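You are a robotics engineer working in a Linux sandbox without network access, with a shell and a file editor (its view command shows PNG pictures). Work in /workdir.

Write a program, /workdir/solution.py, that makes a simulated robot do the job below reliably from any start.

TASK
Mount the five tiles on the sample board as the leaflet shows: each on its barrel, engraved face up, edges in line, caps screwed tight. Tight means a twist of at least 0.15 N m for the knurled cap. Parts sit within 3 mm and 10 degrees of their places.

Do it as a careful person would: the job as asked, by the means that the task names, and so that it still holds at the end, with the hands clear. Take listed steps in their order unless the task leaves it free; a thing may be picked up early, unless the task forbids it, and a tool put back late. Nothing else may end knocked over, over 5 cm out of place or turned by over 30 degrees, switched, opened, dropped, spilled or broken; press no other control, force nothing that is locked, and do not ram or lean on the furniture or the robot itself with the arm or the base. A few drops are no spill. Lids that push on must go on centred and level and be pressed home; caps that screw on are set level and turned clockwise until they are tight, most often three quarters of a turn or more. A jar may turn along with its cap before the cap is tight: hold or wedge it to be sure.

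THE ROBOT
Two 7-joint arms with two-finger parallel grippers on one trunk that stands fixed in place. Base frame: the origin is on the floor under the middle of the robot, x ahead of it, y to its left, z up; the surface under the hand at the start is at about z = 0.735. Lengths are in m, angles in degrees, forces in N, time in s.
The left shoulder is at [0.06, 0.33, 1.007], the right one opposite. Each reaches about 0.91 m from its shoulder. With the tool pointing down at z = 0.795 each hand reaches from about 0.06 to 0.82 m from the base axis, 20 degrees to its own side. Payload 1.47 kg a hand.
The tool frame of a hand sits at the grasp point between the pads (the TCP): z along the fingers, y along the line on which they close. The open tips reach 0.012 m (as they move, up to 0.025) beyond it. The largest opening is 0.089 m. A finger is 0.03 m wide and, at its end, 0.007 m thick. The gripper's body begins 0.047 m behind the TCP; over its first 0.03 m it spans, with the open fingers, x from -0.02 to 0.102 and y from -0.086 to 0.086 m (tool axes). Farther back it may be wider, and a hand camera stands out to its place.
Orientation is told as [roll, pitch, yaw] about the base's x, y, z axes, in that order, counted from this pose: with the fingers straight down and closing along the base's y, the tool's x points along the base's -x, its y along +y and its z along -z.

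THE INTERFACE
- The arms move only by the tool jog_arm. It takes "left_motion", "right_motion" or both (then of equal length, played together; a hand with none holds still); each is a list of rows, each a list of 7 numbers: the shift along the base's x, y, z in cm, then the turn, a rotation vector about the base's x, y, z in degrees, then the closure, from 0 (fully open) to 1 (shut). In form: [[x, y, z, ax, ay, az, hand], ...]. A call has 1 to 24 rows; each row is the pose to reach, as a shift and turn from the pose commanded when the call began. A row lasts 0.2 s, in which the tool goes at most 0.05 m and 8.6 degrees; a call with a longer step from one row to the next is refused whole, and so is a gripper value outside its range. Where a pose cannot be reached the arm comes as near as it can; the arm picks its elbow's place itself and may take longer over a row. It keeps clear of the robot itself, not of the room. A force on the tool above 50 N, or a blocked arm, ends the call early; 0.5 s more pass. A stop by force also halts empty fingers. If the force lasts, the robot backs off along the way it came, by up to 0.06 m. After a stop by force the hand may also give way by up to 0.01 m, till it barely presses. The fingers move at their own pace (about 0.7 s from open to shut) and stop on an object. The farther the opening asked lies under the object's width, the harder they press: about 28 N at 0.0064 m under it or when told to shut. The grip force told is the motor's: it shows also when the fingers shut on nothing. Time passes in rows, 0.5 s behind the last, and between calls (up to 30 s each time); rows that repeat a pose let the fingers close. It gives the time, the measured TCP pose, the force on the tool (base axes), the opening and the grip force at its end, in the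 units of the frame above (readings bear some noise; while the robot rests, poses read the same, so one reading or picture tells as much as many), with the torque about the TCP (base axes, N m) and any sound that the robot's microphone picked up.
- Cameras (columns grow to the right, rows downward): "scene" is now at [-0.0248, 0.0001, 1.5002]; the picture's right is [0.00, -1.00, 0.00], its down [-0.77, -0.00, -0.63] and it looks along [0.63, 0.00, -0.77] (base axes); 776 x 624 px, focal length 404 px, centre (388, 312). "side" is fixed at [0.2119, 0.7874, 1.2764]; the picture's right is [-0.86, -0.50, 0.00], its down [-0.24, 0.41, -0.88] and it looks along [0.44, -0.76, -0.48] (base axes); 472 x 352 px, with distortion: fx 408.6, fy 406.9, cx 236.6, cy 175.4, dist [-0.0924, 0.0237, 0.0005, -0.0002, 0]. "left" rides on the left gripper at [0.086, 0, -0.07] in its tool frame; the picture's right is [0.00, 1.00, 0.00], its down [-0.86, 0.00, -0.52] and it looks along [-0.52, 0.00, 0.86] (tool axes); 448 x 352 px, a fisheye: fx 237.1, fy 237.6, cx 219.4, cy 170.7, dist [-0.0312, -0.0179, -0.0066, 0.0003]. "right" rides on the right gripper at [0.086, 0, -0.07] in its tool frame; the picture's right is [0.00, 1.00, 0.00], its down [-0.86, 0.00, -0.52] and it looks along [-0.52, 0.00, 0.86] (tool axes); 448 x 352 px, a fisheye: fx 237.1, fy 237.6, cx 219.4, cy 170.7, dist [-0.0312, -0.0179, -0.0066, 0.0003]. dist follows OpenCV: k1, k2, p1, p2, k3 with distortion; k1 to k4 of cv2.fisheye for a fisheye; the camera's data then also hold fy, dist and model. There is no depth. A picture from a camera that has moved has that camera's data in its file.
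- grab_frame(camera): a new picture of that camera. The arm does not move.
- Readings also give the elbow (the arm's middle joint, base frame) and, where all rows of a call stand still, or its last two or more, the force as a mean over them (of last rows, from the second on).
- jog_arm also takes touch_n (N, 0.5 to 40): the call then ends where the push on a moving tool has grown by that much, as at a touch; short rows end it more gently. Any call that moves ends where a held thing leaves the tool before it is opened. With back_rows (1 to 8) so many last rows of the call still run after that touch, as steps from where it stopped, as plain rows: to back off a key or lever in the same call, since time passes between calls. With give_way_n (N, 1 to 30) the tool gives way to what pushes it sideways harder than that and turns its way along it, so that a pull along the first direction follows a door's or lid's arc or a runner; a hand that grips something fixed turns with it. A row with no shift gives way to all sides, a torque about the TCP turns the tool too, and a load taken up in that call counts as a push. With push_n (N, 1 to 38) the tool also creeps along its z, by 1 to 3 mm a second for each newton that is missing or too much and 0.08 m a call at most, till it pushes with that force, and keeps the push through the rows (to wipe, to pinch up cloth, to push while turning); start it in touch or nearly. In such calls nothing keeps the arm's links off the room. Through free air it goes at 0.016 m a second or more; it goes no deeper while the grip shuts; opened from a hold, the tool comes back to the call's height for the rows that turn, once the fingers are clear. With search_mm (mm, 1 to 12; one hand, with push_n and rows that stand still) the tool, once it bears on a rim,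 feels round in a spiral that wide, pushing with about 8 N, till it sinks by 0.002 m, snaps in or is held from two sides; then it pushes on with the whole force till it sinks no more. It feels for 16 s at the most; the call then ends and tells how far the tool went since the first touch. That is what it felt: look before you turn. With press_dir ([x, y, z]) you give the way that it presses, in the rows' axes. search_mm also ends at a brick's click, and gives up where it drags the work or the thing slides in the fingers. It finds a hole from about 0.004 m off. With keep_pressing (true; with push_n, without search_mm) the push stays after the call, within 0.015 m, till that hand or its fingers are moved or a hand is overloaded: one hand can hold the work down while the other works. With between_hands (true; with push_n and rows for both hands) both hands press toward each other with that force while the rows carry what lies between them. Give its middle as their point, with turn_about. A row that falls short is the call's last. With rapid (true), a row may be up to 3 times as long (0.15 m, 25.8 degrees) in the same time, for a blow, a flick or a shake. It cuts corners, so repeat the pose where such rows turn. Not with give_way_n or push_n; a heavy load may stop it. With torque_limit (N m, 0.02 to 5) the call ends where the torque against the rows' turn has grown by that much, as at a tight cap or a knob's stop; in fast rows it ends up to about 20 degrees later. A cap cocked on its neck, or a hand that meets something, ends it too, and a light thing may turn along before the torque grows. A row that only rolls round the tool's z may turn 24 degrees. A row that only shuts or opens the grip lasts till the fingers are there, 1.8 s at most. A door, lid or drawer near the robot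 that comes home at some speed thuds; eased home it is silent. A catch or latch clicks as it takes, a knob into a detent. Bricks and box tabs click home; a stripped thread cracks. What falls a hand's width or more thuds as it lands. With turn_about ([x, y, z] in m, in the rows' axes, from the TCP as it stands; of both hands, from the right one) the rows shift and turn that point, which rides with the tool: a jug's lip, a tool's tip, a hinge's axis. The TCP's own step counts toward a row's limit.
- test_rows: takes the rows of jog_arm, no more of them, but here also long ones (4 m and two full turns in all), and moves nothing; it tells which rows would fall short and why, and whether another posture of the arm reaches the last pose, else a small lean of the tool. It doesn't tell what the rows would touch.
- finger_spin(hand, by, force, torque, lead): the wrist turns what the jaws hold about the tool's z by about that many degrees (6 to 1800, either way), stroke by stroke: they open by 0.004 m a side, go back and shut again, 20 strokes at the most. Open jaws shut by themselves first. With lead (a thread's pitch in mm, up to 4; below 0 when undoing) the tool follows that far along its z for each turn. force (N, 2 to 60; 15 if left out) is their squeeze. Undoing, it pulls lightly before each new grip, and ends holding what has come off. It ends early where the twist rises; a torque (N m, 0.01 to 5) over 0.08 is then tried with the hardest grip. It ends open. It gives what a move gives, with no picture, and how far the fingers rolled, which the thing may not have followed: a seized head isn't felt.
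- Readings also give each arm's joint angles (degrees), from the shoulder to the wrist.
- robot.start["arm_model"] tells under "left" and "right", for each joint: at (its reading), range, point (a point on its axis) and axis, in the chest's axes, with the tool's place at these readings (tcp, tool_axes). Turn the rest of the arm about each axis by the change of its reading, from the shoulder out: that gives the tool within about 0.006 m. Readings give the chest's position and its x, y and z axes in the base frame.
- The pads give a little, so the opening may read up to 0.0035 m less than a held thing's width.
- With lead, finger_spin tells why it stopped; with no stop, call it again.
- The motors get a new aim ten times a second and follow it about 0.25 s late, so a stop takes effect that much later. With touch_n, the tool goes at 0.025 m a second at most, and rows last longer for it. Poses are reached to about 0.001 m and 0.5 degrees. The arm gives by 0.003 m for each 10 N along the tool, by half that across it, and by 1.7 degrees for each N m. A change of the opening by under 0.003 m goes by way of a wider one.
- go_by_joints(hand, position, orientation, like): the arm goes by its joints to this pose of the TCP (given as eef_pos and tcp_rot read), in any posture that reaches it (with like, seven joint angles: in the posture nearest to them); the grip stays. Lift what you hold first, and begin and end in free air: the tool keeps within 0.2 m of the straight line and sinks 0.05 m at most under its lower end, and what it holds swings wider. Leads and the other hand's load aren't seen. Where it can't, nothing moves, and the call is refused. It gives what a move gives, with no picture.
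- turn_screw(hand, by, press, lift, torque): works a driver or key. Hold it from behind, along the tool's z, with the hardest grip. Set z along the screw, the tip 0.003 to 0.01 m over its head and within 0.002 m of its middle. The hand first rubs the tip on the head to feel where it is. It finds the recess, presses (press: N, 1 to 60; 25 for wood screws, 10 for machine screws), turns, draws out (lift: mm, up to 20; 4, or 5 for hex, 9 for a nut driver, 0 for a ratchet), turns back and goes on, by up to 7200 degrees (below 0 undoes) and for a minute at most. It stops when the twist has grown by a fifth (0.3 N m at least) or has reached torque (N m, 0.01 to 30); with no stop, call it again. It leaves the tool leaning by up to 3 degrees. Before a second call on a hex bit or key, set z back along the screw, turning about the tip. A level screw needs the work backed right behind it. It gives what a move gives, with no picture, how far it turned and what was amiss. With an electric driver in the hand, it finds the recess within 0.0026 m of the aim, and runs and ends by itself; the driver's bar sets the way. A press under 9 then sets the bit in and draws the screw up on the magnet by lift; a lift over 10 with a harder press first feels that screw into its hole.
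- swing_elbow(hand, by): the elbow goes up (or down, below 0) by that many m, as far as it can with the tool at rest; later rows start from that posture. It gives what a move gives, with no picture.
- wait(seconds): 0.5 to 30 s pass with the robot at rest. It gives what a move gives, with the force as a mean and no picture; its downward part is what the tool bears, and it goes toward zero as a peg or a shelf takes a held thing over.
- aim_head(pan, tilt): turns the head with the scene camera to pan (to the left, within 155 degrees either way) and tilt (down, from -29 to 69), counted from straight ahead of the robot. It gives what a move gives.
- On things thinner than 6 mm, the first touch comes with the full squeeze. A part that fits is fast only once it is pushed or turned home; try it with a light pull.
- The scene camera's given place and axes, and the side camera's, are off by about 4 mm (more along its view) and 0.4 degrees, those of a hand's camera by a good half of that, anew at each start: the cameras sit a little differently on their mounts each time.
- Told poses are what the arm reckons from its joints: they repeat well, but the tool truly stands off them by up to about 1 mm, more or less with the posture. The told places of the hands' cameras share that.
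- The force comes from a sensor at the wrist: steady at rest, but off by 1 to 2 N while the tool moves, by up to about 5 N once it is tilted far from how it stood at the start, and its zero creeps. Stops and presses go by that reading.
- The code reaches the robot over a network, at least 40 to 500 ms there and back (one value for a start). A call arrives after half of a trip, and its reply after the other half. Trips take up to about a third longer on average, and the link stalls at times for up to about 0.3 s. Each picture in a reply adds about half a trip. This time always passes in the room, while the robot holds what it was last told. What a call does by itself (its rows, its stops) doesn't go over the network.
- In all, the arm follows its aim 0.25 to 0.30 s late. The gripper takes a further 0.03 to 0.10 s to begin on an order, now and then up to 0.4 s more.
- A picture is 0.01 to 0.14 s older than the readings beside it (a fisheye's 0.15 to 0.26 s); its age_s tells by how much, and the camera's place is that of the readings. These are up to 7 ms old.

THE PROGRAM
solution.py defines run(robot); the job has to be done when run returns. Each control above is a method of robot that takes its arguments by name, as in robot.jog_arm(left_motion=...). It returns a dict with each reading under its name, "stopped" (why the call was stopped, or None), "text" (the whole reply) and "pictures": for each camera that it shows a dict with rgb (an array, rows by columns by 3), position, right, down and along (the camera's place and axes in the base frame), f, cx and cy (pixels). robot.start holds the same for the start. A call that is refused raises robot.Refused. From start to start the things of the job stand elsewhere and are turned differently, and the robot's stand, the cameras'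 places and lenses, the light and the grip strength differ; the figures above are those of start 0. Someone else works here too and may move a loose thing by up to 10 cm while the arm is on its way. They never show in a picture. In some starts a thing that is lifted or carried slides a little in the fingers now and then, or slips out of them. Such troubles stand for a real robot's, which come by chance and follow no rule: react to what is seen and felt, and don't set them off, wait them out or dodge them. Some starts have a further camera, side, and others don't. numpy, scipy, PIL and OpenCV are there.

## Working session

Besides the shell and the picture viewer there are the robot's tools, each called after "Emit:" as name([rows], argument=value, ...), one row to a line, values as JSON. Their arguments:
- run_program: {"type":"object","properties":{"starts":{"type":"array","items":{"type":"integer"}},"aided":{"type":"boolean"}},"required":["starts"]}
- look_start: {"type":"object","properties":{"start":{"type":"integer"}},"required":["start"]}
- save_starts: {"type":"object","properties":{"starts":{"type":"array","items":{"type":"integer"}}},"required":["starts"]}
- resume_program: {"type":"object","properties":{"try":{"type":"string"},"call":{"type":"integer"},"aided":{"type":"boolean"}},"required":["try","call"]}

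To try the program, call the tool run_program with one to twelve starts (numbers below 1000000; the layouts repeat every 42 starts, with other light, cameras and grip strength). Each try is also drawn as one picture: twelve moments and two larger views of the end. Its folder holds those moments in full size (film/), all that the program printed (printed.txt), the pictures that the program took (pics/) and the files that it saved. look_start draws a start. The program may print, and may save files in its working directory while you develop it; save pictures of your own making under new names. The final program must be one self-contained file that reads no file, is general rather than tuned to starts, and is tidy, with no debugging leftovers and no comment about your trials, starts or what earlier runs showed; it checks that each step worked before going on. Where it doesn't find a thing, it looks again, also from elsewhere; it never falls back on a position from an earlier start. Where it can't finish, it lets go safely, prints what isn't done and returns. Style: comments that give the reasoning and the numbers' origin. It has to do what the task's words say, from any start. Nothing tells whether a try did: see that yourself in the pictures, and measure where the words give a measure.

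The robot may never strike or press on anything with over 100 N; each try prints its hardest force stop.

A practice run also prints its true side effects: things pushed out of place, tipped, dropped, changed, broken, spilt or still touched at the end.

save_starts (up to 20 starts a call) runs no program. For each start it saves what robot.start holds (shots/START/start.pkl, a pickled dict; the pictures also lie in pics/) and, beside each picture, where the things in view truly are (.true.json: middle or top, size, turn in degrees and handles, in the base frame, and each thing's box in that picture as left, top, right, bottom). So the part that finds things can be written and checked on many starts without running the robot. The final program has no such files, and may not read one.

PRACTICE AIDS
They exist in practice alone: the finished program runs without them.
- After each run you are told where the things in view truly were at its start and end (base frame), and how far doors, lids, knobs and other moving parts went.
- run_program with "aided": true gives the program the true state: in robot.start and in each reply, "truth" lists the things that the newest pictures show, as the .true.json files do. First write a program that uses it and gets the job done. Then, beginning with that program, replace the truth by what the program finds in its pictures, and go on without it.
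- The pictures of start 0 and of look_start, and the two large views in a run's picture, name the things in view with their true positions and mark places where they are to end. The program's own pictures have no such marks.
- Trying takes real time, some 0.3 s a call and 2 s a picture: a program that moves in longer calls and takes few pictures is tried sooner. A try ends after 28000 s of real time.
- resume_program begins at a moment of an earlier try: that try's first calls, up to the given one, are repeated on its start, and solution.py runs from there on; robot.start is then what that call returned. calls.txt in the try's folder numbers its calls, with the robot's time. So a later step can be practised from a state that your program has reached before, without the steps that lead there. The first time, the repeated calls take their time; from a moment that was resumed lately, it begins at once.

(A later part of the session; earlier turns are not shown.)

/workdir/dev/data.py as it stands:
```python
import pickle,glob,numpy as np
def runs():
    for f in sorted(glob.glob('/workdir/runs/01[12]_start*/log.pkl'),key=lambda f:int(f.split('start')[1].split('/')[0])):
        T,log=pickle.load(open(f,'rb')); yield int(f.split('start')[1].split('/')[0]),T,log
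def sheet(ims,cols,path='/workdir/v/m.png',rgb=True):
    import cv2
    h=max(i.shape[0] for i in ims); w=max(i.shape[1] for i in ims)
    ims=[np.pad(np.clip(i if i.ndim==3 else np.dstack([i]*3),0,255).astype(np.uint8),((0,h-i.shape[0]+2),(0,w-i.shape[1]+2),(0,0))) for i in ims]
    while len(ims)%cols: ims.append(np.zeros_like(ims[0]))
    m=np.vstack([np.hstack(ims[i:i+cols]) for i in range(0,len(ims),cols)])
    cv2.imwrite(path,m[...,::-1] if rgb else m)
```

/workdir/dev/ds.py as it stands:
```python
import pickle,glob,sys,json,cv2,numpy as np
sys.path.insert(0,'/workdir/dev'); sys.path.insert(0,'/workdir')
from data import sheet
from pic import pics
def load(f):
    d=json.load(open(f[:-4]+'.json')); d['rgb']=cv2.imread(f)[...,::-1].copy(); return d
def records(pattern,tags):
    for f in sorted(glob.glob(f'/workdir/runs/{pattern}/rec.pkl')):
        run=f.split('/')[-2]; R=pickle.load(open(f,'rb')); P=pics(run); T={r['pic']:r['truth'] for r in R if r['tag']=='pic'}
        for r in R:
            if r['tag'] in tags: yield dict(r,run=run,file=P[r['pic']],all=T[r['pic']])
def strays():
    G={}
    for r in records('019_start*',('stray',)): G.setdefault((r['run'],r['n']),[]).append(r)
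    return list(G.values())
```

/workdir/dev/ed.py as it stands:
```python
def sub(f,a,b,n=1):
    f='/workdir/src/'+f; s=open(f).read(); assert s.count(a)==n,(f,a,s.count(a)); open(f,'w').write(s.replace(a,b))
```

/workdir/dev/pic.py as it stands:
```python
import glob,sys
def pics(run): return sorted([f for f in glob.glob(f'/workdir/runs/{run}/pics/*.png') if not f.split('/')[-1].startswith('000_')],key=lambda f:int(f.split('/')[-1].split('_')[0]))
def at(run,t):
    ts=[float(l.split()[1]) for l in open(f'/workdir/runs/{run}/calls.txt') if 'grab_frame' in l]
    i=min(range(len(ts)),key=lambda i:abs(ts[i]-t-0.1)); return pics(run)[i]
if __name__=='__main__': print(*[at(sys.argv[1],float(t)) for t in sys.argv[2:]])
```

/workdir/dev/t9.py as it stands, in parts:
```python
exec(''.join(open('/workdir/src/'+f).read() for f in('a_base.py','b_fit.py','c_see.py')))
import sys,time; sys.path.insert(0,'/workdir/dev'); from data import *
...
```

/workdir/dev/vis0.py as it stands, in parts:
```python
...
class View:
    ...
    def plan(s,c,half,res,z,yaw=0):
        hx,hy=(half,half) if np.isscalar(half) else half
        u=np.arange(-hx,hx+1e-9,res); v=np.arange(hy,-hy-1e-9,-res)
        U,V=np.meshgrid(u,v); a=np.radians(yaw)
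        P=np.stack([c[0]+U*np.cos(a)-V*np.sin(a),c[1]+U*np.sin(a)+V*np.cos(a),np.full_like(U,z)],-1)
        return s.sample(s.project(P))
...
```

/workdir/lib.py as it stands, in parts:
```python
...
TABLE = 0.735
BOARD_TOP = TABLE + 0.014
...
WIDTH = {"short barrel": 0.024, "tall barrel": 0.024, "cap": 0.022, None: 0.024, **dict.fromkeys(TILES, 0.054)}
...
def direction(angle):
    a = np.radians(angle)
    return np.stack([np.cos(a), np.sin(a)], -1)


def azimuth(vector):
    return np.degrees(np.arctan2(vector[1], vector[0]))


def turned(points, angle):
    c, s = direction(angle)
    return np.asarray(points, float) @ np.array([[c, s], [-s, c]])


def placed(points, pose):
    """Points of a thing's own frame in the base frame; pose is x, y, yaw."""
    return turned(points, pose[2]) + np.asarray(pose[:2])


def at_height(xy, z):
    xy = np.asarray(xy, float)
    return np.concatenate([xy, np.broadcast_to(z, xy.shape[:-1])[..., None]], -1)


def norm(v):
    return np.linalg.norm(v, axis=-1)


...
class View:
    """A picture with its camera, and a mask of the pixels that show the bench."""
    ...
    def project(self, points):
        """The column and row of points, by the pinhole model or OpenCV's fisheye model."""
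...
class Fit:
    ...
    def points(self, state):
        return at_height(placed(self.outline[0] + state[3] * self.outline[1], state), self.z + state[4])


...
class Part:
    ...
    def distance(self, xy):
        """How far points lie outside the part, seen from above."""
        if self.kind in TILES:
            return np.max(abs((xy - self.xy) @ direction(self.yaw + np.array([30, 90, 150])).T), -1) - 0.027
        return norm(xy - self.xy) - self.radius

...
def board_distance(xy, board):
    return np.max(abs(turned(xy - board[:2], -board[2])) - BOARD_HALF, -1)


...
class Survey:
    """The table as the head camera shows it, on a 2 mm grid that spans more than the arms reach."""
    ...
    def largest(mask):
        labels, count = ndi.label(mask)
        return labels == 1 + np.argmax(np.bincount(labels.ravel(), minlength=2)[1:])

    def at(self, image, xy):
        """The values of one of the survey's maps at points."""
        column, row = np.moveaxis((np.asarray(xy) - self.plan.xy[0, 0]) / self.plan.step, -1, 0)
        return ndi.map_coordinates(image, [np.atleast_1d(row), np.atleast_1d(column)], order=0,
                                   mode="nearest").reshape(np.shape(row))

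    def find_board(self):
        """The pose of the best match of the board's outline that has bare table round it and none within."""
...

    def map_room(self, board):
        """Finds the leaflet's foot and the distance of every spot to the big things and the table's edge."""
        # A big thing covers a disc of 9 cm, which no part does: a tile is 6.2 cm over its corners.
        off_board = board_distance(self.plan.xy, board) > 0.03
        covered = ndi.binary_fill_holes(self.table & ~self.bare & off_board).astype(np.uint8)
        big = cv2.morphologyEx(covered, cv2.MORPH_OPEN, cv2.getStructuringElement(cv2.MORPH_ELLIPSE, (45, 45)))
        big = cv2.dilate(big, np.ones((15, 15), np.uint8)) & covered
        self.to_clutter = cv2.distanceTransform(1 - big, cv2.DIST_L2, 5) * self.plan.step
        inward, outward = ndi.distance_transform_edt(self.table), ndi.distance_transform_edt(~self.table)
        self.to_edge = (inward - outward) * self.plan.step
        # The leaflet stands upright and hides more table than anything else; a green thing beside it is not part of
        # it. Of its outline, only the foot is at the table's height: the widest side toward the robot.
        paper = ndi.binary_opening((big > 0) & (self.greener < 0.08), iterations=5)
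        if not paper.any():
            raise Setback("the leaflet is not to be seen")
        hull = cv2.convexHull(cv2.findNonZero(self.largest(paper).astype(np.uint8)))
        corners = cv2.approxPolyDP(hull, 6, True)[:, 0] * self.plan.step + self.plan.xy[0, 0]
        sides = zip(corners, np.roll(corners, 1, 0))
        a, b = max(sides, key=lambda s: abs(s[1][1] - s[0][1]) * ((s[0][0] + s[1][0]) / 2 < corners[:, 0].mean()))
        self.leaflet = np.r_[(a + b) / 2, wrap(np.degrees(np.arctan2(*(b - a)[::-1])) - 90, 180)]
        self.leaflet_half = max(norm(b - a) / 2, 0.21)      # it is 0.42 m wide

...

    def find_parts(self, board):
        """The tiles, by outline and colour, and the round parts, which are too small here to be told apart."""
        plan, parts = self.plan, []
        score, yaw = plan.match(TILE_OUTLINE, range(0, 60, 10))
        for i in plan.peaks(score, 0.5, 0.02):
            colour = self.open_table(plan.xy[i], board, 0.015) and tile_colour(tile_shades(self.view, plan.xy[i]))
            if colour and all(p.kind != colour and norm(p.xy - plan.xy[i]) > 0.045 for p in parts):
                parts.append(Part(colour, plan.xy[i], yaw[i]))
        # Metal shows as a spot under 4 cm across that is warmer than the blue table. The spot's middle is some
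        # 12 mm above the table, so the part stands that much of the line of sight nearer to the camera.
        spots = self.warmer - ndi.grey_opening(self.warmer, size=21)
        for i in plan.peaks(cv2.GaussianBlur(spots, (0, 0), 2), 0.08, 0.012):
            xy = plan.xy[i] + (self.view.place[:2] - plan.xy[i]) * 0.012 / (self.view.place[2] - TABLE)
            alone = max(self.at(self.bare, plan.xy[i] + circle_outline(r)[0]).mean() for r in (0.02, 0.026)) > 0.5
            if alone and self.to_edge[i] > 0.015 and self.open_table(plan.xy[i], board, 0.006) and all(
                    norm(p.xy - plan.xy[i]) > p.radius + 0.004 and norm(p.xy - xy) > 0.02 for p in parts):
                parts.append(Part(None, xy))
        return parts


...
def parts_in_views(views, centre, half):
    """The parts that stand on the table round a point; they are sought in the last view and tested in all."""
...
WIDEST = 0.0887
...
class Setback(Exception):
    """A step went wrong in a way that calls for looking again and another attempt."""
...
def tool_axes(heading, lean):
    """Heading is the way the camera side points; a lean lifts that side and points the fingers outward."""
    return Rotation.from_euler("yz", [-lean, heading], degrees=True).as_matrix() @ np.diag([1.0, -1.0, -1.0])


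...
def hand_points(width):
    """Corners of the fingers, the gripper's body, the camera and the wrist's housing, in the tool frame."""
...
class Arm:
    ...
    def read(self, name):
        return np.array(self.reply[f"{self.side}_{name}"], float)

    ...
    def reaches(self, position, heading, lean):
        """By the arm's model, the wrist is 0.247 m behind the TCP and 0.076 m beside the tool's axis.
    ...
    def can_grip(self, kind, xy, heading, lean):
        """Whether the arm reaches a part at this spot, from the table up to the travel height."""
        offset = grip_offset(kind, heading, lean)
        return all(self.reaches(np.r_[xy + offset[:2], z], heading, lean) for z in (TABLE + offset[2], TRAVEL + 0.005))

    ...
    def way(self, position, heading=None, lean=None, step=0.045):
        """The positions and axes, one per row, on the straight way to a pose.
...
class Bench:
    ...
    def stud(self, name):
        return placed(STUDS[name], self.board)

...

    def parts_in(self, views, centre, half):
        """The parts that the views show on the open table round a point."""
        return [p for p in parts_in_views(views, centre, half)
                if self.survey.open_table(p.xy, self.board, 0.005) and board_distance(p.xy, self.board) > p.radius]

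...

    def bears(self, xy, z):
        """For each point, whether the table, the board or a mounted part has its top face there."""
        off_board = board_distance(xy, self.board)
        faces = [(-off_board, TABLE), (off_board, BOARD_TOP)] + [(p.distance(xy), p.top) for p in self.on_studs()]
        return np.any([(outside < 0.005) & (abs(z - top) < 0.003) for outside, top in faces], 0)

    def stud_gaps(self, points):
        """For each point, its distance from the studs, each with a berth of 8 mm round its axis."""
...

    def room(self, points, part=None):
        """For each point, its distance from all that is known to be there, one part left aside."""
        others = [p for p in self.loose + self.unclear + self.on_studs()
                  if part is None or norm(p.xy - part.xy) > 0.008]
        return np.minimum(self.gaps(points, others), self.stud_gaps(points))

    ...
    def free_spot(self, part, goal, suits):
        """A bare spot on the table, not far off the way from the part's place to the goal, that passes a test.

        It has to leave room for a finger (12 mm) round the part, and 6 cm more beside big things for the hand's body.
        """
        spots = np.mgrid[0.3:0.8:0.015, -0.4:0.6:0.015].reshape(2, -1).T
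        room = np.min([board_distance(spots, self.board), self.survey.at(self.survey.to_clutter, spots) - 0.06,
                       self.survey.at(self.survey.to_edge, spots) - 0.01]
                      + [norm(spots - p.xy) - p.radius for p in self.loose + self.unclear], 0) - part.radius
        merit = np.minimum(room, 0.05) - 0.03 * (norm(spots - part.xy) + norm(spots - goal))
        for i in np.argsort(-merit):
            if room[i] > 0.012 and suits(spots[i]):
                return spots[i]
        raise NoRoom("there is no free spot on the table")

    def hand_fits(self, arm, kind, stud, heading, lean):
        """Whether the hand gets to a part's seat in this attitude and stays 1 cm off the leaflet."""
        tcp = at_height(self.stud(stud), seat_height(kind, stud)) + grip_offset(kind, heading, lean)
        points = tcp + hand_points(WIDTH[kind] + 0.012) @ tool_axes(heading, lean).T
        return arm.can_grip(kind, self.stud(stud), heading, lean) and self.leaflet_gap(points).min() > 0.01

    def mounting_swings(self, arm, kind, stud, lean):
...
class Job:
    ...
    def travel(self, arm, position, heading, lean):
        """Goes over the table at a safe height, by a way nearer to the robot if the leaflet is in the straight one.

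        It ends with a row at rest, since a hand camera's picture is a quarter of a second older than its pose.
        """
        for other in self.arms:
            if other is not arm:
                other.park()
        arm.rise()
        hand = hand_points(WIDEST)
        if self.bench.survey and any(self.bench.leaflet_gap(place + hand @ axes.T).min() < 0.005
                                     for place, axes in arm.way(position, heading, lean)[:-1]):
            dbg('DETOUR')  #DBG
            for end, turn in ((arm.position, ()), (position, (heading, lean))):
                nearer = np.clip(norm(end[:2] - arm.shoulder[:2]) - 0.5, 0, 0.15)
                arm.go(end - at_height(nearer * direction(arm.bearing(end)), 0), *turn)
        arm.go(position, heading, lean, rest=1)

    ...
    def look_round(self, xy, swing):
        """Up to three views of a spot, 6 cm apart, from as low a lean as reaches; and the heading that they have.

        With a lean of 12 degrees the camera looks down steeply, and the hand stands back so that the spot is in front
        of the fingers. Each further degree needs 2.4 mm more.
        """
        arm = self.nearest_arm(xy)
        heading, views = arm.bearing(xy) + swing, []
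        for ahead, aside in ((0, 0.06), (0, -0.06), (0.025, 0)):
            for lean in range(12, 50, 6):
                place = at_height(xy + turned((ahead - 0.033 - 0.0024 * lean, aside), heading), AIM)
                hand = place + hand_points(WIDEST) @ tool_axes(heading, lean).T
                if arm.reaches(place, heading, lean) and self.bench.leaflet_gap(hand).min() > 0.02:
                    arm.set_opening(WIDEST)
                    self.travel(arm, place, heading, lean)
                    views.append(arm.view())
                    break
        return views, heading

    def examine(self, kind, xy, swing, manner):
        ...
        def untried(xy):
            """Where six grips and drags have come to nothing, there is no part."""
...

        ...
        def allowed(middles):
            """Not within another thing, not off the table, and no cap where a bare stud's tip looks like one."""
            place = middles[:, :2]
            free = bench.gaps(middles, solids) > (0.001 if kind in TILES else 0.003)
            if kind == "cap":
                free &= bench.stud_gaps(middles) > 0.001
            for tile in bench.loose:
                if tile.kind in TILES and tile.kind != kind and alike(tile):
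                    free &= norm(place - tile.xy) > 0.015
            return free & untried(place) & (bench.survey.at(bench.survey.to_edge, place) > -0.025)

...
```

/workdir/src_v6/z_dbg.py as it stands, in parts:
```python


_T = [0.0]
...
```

View /workdir/runs/027_start257/film.png

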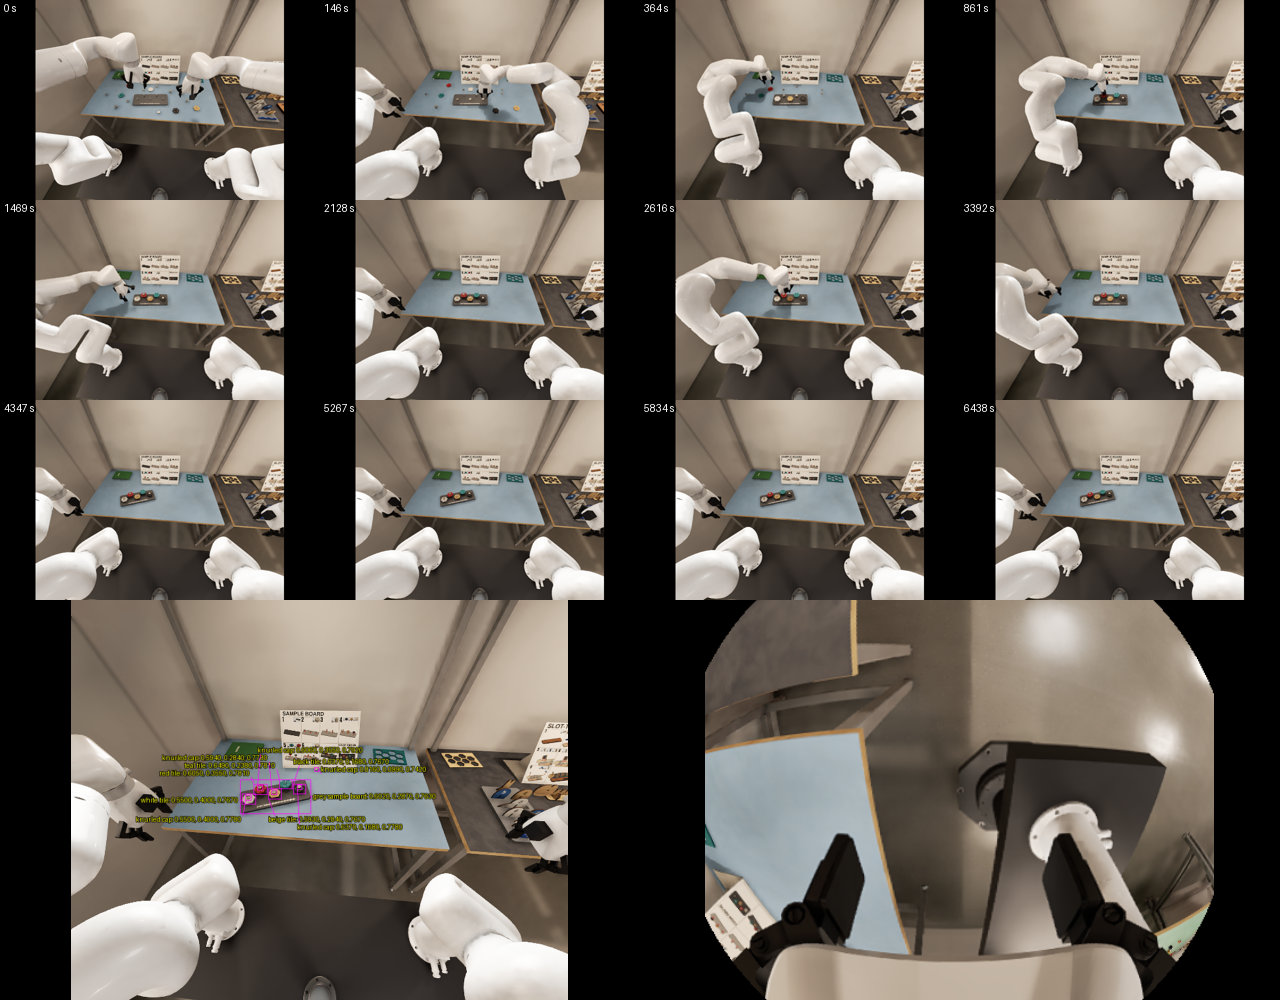

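```bash
cd /workdir/dev && python3 - <<'E'
from ds import *
from lib import *
r=[r for r in records('027_start257',('examine',)) if abs(r['t']-983.2)<1][0]
P=pics(r['run']); ims=[]
for k in (2,1,0):
    v=View(load(P[r['pic']-k]),r['fix']); im=cv2.resize(v.rgb.astype(np.uint8)[...,::-1],None,fx=2,fy=2,interpolation=cv2.INTER_CUBIC)
    uv=v.project(np.array([0.816,0.099,0.742]))*2
    cv2.circle(im,tuple(uv.astype(int)),50,(0,0,255),1)
    line=at_height(placed([(0,-0.2),(0,0.2)],(0.82,-0.01,7.45)),TABLE); pts=v.project(np.linspace(*line,50))*2
    for p in pts: cv2.circle(im,tuple(p.astype(int)),1,(0,255,0),-1)
    ims.append(im[:600,150:750])
cv2.imwrite('/workdir/v/m.png',np.hstack(ims))
E
grep -n "949.4 pick" -A 12 ../runs/027_start257/printed.txt | cut -c1-200; grep -n "3734.6 GRASP" -B3 -A 16 ../runs/027_start257/printed.txt | cut -c1-200
```

```text
733:949.4 pick left cap gap 0.013 swing 0.000 lean 24
734-   . 951.2 l jog 1 {} [0.7798 0.1132 0.8163] h-17 l24.5 w0.0335 F [0.7, -0.6, -0.3] Mz 0.01 J7 17.7 
735-   . 954.1 l jog 11 {'touch_n': 5} [0.7800 0.1139 0.7659] h-17 l24.5 w0.0335 F [0.8, -0.6, -0.3] Mz 0.0 J7 18.8 
736-   . 955.3 l jog 1 {} [0.7800 0.1140 0.7659] h-17 l24.5 w0.0216 F [0.6, -0.5, 0.0] Mz 0.01 J7 18.8 
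737-   . 956.5 l jog 2 {} [0.7800 0.1135 0.8363] h-17 l24.2 w0.0052 F [0.6, -0.6, -0.4] Mz 0.01 J7 16.6 
738-956.5 SETBACK the cap has slipped out of the fingers
739-Setback: the cap has slipped out of the fingers
740-   . 957.7 l jog 1 {} [0.7799 0.1135 0.8363] h-17 l24.3 w0.0168 F [0.6, -0.5, -0.3] Mz 0.01 J7 16.6 
741-   . 959.9 l jog 3 {} [0.7030 0.1357 0.9294] h-17 l24.3 w0.0168 F [1.0, -0.8, -0.5] Mz 0.02 J7 16.5 
742-   . 962.4 l park [0.2499 0.5199 0.9999] h90 l0.2 w0.0168 F [0.6, -0.6, -0.4] Mz -0.01 J7 44.4 
743-962.4 STEP (cap, teal)
744-   . 967.6 l jog 13 {} [0.5732 0.1236 0.8804] h62 l-0.0 w0.0888 F [0.7, -0.6, -0.3] Mz -0.01 J7 98.1 
745-   . 971.1 l jog 12 {} [0.5538 0.1705 0.8802] h-18 l0.0 w0.0888 F [0.6, -0.7, -0.3] Mz -0.01 J7 19.0 
3045-3734.6   round [0.5909 0.1874] short barrel [0.0982 0.0589 0.0858] lying 0.201 r 11.815 raised 0.022 rough 0.251
3046-3734.6   round [0.6266 0.2024] tall barrel [0.1866 0.2083 0.2033] lying 0.258 r 11.581 raised -0.030 rough 0.211
3047-3734.6   stray cap score 0.397 [0.6001 0.2403 0.7930] [309.30 90.00 19.73]
3048:3734.6 GRASP left cap [0.6001 0.2403] 0.785 [0.6334 -0.7738 0.0000] swing -41.273 lean -12 width 0.022 gap -0.001
3049-   . 3739.7 l jog 5 {} [0.6076 0.2315 0.8404] h-51 l-11.8 w0.0356 F [-0.1, -1.7, -0.7] Mz -0.09 J7 -10.0 
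3050-   . 3741.6 l jog 6 {'touch_n': 4} [0.6081 0.2310 0.8147] h-51 l-11.8 w0.0356 F [0.0, -2.0, -0.3] Mz -0.09 J7 -9.2 
3051-   . 3743.0 l jog 1 {} [0.6044 0.2271 0.8147] h-51 l-11.9 w0.0216 F [-6.7, -5.8, 0.6] Mz -0.18 J7 -9.3 
3052-   . 3744.8 l jog 1 {} [0.6087 0.2305 0.8362] h-51 l-12.3 w0.0216 F [-0.5, -3.5, -10.3] Mz -0.17 J7 -9.4 
3053-   . 3747.2 l jog 9 {} [0.5830 0.3726 0.8434] h-1 l-11.5 w0.0000 F [0.0, 0.6, -0.8] Mz -0.07 J7 18.1 stopped in row 9 (left hand): the held thing left the tool; the commanded pose is now the meas
3054-3747.2 SETBACK the cap has slipped out of the fingers
3055-Setback: the cap has slipped out of the fingers
3056-   . 3749.2 l jog 1 {} [0.5821 0.3683 0.8426] h-1 l-11.5 w0.0120 F [-0.1, -1.8, -0.5] Mz -0.11 J7 17.9 
3057-   . 3750.6 l jog 3 {} [0.5075 0.3629 0.9288] h-2 l-11.3 w0.0120 F [-0.2, -1.7, -0.5] Mz -0.11 J7 11.6 
3058-   . 3752.9 l park [0.2492 0.5197 1.0000] h90 l0.0 w0.0120 F [-0.2, -1.8, -0.2] Mz -0.06 J7 44.0 
3059-3752.9 STEP (cap, teal)
3060-   . 3757.2 l jog 12 {} [0.5967 0.2505 0.8797] h76 l0.2 w0.0884 F [0.1, -1.7, -0.2] Mz -0.06 J7 94.6 
3061-   . 3760.7 l jog 12 {} [0.5666 0.2926 0.8800] h-4 l-0.4 w0.0884 F [0.3, -1.9, -0.4] Mz -0.06 J7 13.3 
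3062-   . 3764.2 l jog 12 {} [0.6022 0.3291 0.8803] h-84 l0.1 w0.0884 F [0.1, -1.7, -0.3] Mz -0.06 J7 -62.8 
3063-3764.2 calib left [0.60 0.29 290.63] [-0.18 0.86 -5.33 -3.94 0.94 0.53] 394 1.000
3064-3764.2 stock [0.60 0.29 290.63] [0.83 -0.02 9.54] ()
```

View /workdir/v/m.png

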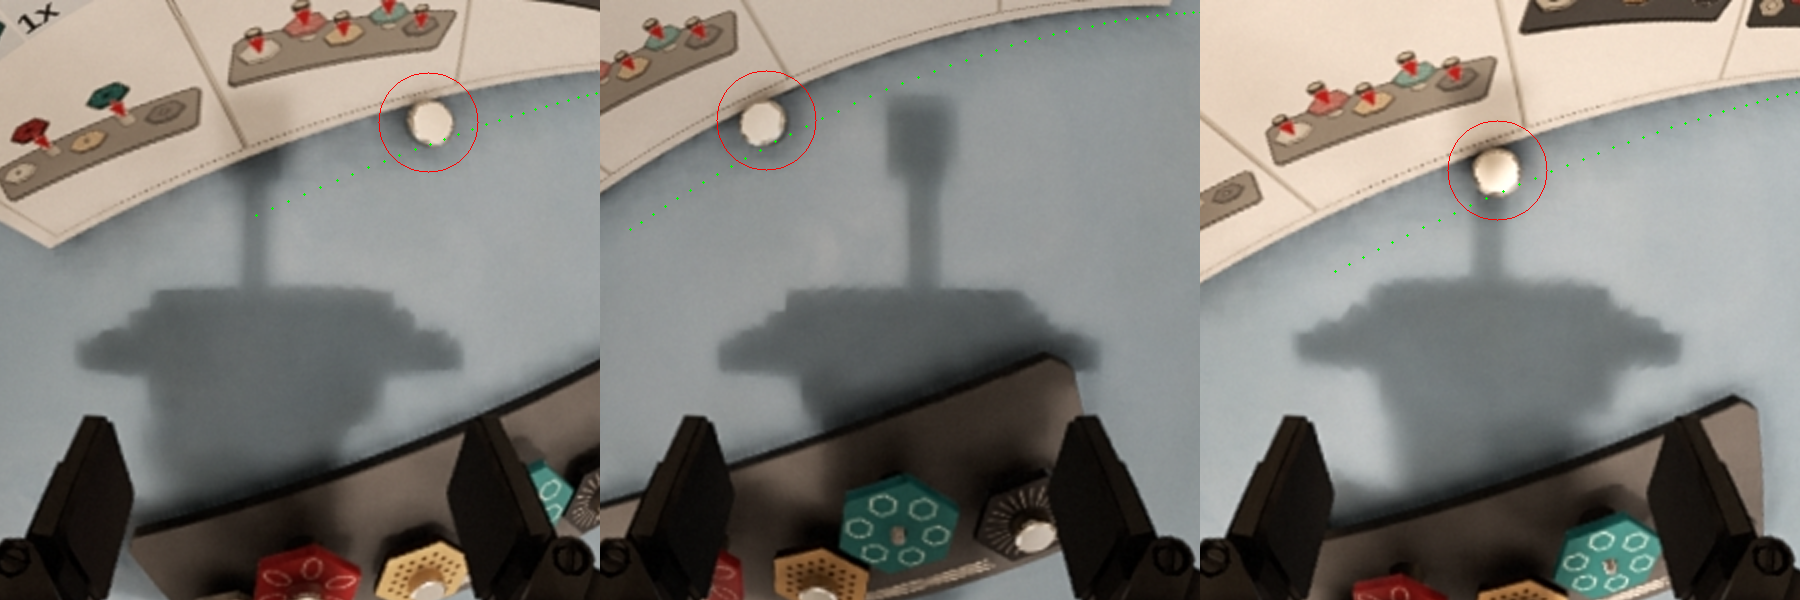

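```bash
cd /workdir/dev && python3 - <<'E'
from ed import sub
old=open('/workdir/src/c_see.py').read()
a=old.index('    def map_room(self, board):'); b=old.index('    def find_parts(self, board):')
new='''    def signed_distance(self, mask):
        """For each spot, how far it lies within a mask; below 0 outside."""
        return (ndi.distance_transform_edt(mask) - ndi.distance_transform_edt(~mask)) * self.plan.step

    def map_room(self, board):
        """Finds the leaflet's foot and the distance of every spot to the other big things and the table's edge."""
        # A big thing covers a disc of 9 cm, which no part does: a tile is 6.2 cm over its corners. Growing it again by
        # 14 mm gives it back its corners, but also takes in the near half of a part that touches it.
        off_board = board_distance(self.plan.xy, board) > 0.03
        covered = ndi.binary_fill_holes(self.table & ~self.bare & off_board).astype(np.uint8)
        big = cv2.morphologyEx(covered, cv2.MORPH_OPEN, cv2.getStructuringElement(cv2.MORPH_ELLIPSE, (45, 45)))
        big = (cv2.dilate(big, np.ones((15, 15), np.uint8)) & covered) > 0
        # The leaflet stands upright and hides more table than anything else; a green thing beside it is not part of
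        # it. Of its outline, only the foot is at the table's height. That is the straight line through the most of
        # its nearest points, among the lines through two of them that lie 100 rows, or half its width, apart.
        paper = self.largest(ndi.binary_opening(big & (self.greener < 0.08), iterations=5))
        rows = np.flatnonzero(paper.any(1))
        if len(rows) <= 100:
            raise Setback("the leaflet is not to be seen")
        front = self.plan.xy[rows, paper[rows].argmax(1)]
        x, y = front[max((abs((front - a) @ direction(azimuth(b - a) + 90)) < 0.004
                          for a, b in zip(front, front[100:])), key=np.sum)].T
        line, middle = np.polyfit(y, x, 1), (y[0] + y[-1]) / 2
        self.leaflet = np.r_[np.polyval(line, middle), middle, -np.degrees(np.arctan(line[0]))]
        self.leaflet_half = max((y[-1] - y[0]) / 2, 0.21)       # it is 0.42 m wide
        self.to_clutter = self.signed_distance(~big | (self.leaflet_gap(at_height(self.plan.xy, TABLE)) < 0.03))
        self.to_edge = self.signed_distance(self.table)

    def leaflet_gap(self, points):
        """How far points are in front of the leaflet, which leans back by 0.4 of its height, or beside it."""
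        behind, beside = np.moveaxis(turned(points[..., :2] - self.leaflet[:2], -self.leaflet[2]), -1, 0)
        return np.maximum(0.4 * (points[..., 2] - TABLE) - behind, abs(beside) - self.leaflet_half - 0.01)

    def gaps(self, points):
        """How far points are from the leaflet and the other big things, which lie flat and count as 3 cm high."""
        clutter = np.maximum(self.at(self.to_clutter, points[..., :2]), points[..., 2] - TABLE - 0.03)
        return np.minimum(self.leaflet_gap(points), clutter)

    def open_table(self, xy, margin):
        """Whether spots are on the table and off the big things. A part at the edge makes that seem nearer."""
        return (self.gaps(at_height(xy, TABLE)) > margin) & (self.at(self.to_edge, xy) > -0.025)

'''
open('/workdir/src/c_see.py','w').write(old[:a]+new+old[b:])
sub('c_see.py','''        plan, parts = self.plan, []
        score, yaw''','''        plan, parts = self.plan, []

        def in_the_open(xy, margin):
            return self.open_table(xy, margin) and board_distance(xy, board) > margin

        score, yaw''')
sub('c_see.py','self.open_table(plan.xy[i], board, 0.015) and tile_colour','in_the_open(plan.xy[i], 0.015) and tile_colour')
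sub('c_see.py','self.open_table(plan.xy[i], board, 0.006) and all(','in_the_open(plan.xy[i], 0.006) and all(')
old=open('/workdir/src/e_bench.py').read()
a=old.index('    def parts_in(self, views, centre, half):'); b=old.index('    def bears(self, xy, z):')
new='''    def may_lie_at(self, xy):
        """Whether a part can be at these spots. One that touches a big thing may seem to be up to 6 mm within it."""
        return self.survey.open_table(xy, -0.006)

    def parts_in(self, views, centre, half):
        """The parts that the views show on the table round a point."""
        return [p for p in parts_in_views(views, centre, half)
                if self.may_lie_at(p.xy) and board_distance(p.xy, self.board) > p.radius]

    def gaps(self, points, parts):
        """For each point, its distance from the board and the given parts."""
        xy, z = points[:, :2], points[:, 2]
        solids = [(board_distance(xy, self.board), BOARD_TOP)] + [(part.distance(xy), part.top) for part in parts]
        return np.min([np.ones(len(z)), *(np.maximum(gap, z - top) for gap, top in solids if top > z.min())], 0)

    def hand_to_leaflet(self, tcp, heading, lean, width):
        return self.survey.leaflet_gap(tcp + hand_points(width) @ tool_axes(heading, lean).T).min()

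'''
open('/workdir/src/e_bench.py','w').write(old[:a]+new+old[b:])
sub('e_bench.py','return np.minimum(self.gaps(points, others), self.stud_gaps(points))','return np.min([self.survey.gaps(points), self.gaps(points, others), self.stud_gaps(points)], 0)')
sub('e_bench.py','self.survey.at(self.survey.to_clutter, spots) - 0.06,','self.survey.gaps(at_height(spots, TABLE)) - 0.06,')
sub('e_bench.py','''        points = tcp + hand_points(WIDTH[kind] + 0.012) @ tool_axes(heading, lean).T
        return arm.can_grip(kind, self.stud(stud), heading, lean) and self.leaflet_gap(points).min() > 0.01
''','''        return (arm.can_grip(kind, self.stud(stud), heading, lean)
                and self.hand_to_leaflet(tcp, heading, lean, WIDTH[kind] + 0.012) > 0.01)
''')
sub('g_job.py','''        hand = hand_points(WIDEST)
        if self.bench.survey and any(self.bench.leaflet_gap(place + hand @ axes.T).min() < 0.005
                                     for place, axes in arm.way(position, heading, lean)[:-1]):''','''        hand, survey = hand_points(WIDEST), self.bench.survey
        if survey and any(survey.leaflet_gap(place + hand @ axes.T).min() < 0.005
                          for place, axes in arm.way(position, heading, lean)[:-1]):''')
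sub('g_job.py','''                hand = place + hand_points(WIDEST) @ tool_axes(heading, lean).T
                if arm.reaches(place, heading, lean) and self.bench.leaflet_gap(hand).min() > 0.02:''','''                if arm.reaches(place, heading, lean) and self.bench.hand_to_leaflet(place, heading, lean, WIDEST) > 0.02:''')
sub('g_job.py','return free & untried(place) & (bench.survey.at(bench.survey.to_edge, place) > -0.025)','return free & untried(place) & bench.may_lie_at(place)')
E
cd .. && grep -n "leaflet_gap\|to_clutter\|open_table" src/*.py | cut -c1-140; sh build.sh; cp lib.py /tmp/libnew.py; cat src_v6/[a-g]_*.py src_v6/z_dbg.py > /tmp/libold.py
cat > dev/y1.py <<'E'
"""leaflet foot and head camera parts: old against new, on all scene pictures taken with parked arms"""
import sys; sys.path.insert(0,'/tmp')
from ds import *
import libold, lib
rows=[]
for d in sorted(glob.glob('/workdir/runs/02[3-7]_*')):
    run=d.split('/')[-1]; P=[p for p in pics(run) if p.endswith('scene.png')]
    for f in P[:1]+(P[1:3] if '257' in run else []):
        out=[]
        for L in (libold,lib):
            sv=L.Survey(L.View(load(f))); b=sv.find_board()
            if b is None: break
            sv.map_room(b); out.append((sv.leaflet,sv.leaflet_half,sv.find_parts(b)))
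        if len(out)==2:
            (l0,h0,p0),(l1,h1,p1)=out
            print(run,np.round(l1,3),'diff',np.round(lib.turned(l1[:2]-l0[:2],-l0[2])*1e3),round(l1[2]-l0[2],1),'half %.3f %.3f'%(h0,h1),'parts',len(p0),len(p1),[np.round(p.xy,2) for p in p1 if min([lib.norm(p.xy-q.xy) for q in p0],default=1)>0.002],flush=True)
E
cd dev && timeout 550 python3 y1.py
```

```text
src/c_see.py:150:        self.to_clutter = self.signed_distance(~big | (self.leaflet_gap(at_height(self.plan.xy, TABLE)) < 0.03))
src/c_see.py:153:    def leaflet_gap(self, points):
src/c_see.py:160:        clutter = np.maximum(self.at(self.to_clutter, points[..., :2]), points[..., 2] - TABLE - 0.03)
src/c_see.py:161:        return np.minimum(self.leaflet_gap(points), clutter)
src/c_see.py:163:    def open_table(self, xy, margin):
src/c_see.py:172:            return self.open_table(xy, margin) and board_distance(xy, board) > margin
src/e_bench.py:48:        return self.survey.open_table(xy, -0.006)
src/e_bench.py:62:        return self.survey.leaflet_gap(tcp + hand_points(width) @ tool_axes(heading, lean).T).min()
src/g_job.py:54:        if survey and any(survey.leaflet_gap(place + hand @ axes.T).min() < 0.005
023_start106 [ 0.802  0.204 -2.186] diff [-5.  5.] -1.4 half 0.210 0.210 parts 15 15 []
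023_start126 [ 0.891  0.145 -8.363] diff [ 0. -4.] 0.1 half 0.210 0.210 parts 15 15 []
023_start128 [ 0.783  0.158 -2.954] diff [0. 3.] -0.1 half 0.210 0.210 parts 15 15 []
023_start129 [ 0.628  0.041 -3.208] diff [-5.  6.] -1.5 half 0.210 0.210 parts 15 15 []
023_start131 [0.818 0.083 3.895] diff [-5. -5.] 1.4 half 0.210 0.210 parts 15 15 []
023_start132 [0.842 0.179 8.795] diff [-5.  6.] -1.1 half 0.210 0.210 parts 16 16 []
023_start133 [ 0.795  0.175 -5.173] diff [-4.  6.] -1.5 half 0.210 0.210 parts 16 16 []
023_start137 [ 0.744  0.072 -0.877] diff [-5. -5.] 1.6 half 0.210 0.210 parts 15 15 []
023_start138 [0.724 0.051 7.541] diff [1. 9.] -0.3 half 0.210 0.210 parts 15 15 []
023_start140 [ 0.769  0.065 -9.952] diff [  2. -45.] 0.3 half 0.210 0.210 parts 15 15 []
023_start141 [  0.837   0.061 -17.154] diff [-4. -4.] 0.9 half 0.210 0.210 parts 15 15 []
023_start93 [ 0.891  0.103 -1.715] diff [ 0. -5.] 0.3 half 0.210 0.210 parts 15 15 []
024_start186 [0.82  0.142 0.549] diff [-4.  4.] -1.1 half 0.210 0.210 parts 15 15 []
024_start188 [ 0.848 -0.088 -2.099] diff [  1. -10.] 0.3 half 0.210 0.210 parts 15 15 []
024_start191 [ 0.78  -0.017  8.518] diff [0. 3.] -0.1 half 0.210 0.210 parts 15 15 []
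024_start192 [ 0.891  0.173 -7.021] diff [ 1. -5.] 0.3 half 0.210 0.210 parts 15 15 []
024_start194 [ 0.729  0.099 -0.466] diff [-6.  5.] -1.3 half 0.210 0.210 parts 15 15 []
024_start197 [0.852 0.055 6.627] diff [-5.  9.] -1.6 half 0.210 0.210 parts 15 15 []
024_start198 [ 0.874 -0.04   1.273] diff [-5. -5.] 1.5 half 0.210 0.210 parts 15 15 []
024_start200 [0.811 0.022 1.706] diff [-5.  5.] -1.6 half 0.210 0.210 parts 15 15 []
024_start201 [0.761 0.206 1.902] diff [  0. -15.] 0.4 half 0.210 0.210 parts 15 15 []
024_start202 [ 0.717  0.097 11.403] diff [1. 1.] -0.1 half 0.210 0.210 parts 15 15 []
024_start203 [ 0.778 -0.056  2.09 ] diff [ 1. -1.] 0.1 half 0.210 0.210 parts 15 15 []
024_start204 [0.78  0.025 4.916] diff [-5.  7.] -1.5 half 0.210 0.210 parts 15 15 []
025_start171 [ 0.637  0.031 -3.105] diff [-5. -7.] 1.6 half 0.210 0.210 parts 15 15 []
025_start180 [0.72  0.065 7.139] diff [-5.  5.] -1.4 half 0.210 0.210 parts 15 15 []
025_start184 [ 0.709  0.248 -7.635] diff [  1. -30.] 0.8 half 0.210 0.210 parts 15 15 []
025_start186 [0.82  0.142 0.579] diff [-4.  4.] -1.1 half 0.210 0.210 parts 15 15 []
025_start188 [ 0.848 -0.088 -2.1  ] diff [  1. -10.] 0.3 half 0.210 0.210 parts 15 15 []
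025_start191 [ 0.78  -0.017  8.514] diff [-6. -5.] 1.6 half 0.210 0.210 parts 15 15 []
025_start201 [0.762 0.206 1.877] diff [-6.  6.] -1.5 half 0.210 0.210 parts 15 15 []
025_start203 [ 0.778 -0.056  2.086] diff [ 1. -1.] 0.1 half 0.210 0.210 parts 15 15 []
025_start204 [0.78  0.024 4.91 ] diff [-5.  6.] -1.5 half 0.210 0.210 parts 15 15 []
025_start205 [ 0.782  0.083 -5.802] diff [-4. -5.] 1.4 half 0.210 0.210 parts 15 15 []
025_start206 [0.822 0.075 4.015] diff [-4.  4.] -1.3 half 0.210 0.210 parts 14 14 []
025_start207 [ 0.693 -0.143 -1.303] diff [ 1. -1.] 0.1 half 0.210 0.210 parts 15 15 []
026_start222 [0.726 0.052 7.246] diff [-4.  6.] -1.4 half 0.210 0.210 parts 15 15 []
026_start223 [0.775 0.101 4.774] diff [-5.  4.] -1.3 half 0.210 0.210 parts 15 15 []
026_start224 [ 0.778  0.053 -9.538] diff [ 0. -5.] 0.1 half 0.210 0.210 parts 15 15 []
026_start225 [  0.844   0.064 -17.513] diff [ 1. -4.] -0.2 half 0.210 0.210 parts 15 15 []
026_start226 [ 0.714  0.237 -7.086] diff [  2. -35.] 1.0 half 0.210 0.210 parts 15 15 []
026_start227 [  0.78    0.169 -11.601] diff [1. 0.] 0.2 half 0.210 0.210 parts 16 16 []
026_start229 [0.731 0.233 3.173] diff [-4.  6.] -1.2 half 0.210 0.210 parts 17 17 []
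026_start231 [0.796 0.09  6.42 ] diff [-5.  4.] -1.1 half 0.210 0.210 parts 15 15 []
026_start232 [ 0.816  0.212 -2.261] diff [ 1. -4.] 0.3 half 0.210 0.210 parts 14 14 []
026_start235 [ 0.881  0.267 -4.212] diff [-5.  4.] -1.4 half 0.210 0.210 parts 16 16 []
026_start237 [ 0.793  0.015 -5.8  ] diff [1. 2.] -0.1 half 0.210 0.210 parts 15 15 []
026_start238 [0.868 0.08  2.757] diff [-6.  3.] -1.1 half 0.210 0.210 parts 15 15 []
027_start252 [ 0.882  0.144 -8.411] diff [ 1. -3.] 0.2 half 0.210 0.210 parts 15 15 []
027_start253 [ 0.861  0.177 -9.929] diff [ 0. -3.] 0.2 half 0.210 0.210 parts 20 20 []
027_start254 [ 0.785  0.159 -2.739] diff [1. 0.] 0.1 half 0.210 0.210 parts 15 15 []
027_start255 [ 0.625  0.036 -2.747] diff [1. 8.] -0.4 half 0.210 0.210 parts 15 15 []
027_start256 [0.885 0.06  2.278] diff [-4.  4.] -1.3 half 0.210 0.210 parts 15 15 []
027_start257 [0.83  0.084 3.971] diff [-5. -9.] 1.7 half 0.210 0.210 parts 15 15 []
027_start257 [0.829 0.087 3.935] diff [13. 91.] -3.5 half 0.210 0.210 parts 0 0 []
027_start257 [0.829 0.087 4.002] diff [15. 90.] -3.9 half 0.210 0.210 parts 0 0 []
027_start258 [0.833 0.172 9.308] diff [-5.  6.] -1.0 half 0.210 0.210 parts 16 16 []
027_start259 [ 0.79   0.174 -4.967] diff [-5.  6.] -1.4 half 0.210 0.210 parts 15 15 []
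027_start260 [ 0.874  0.178 -9.741] diff [0. 1.] -0.2 half 0.210 0.210 parts 15 15 []
027_start261 [ 0.887  0.1   -1.774] diff [-5.  4.] -1.2 half 0.210 0.210 parts 15 15 []
027_start262 [ 0.943  0.139 -8.005] diff [-5.  6.] -1.6 half 0.210 0.210 parts 18 18 []
027_start263 [ 0.749  0.068 -0.668] diff [-5.  4.] -1.2 half 0.210 0.210 parts 15 15 []
```

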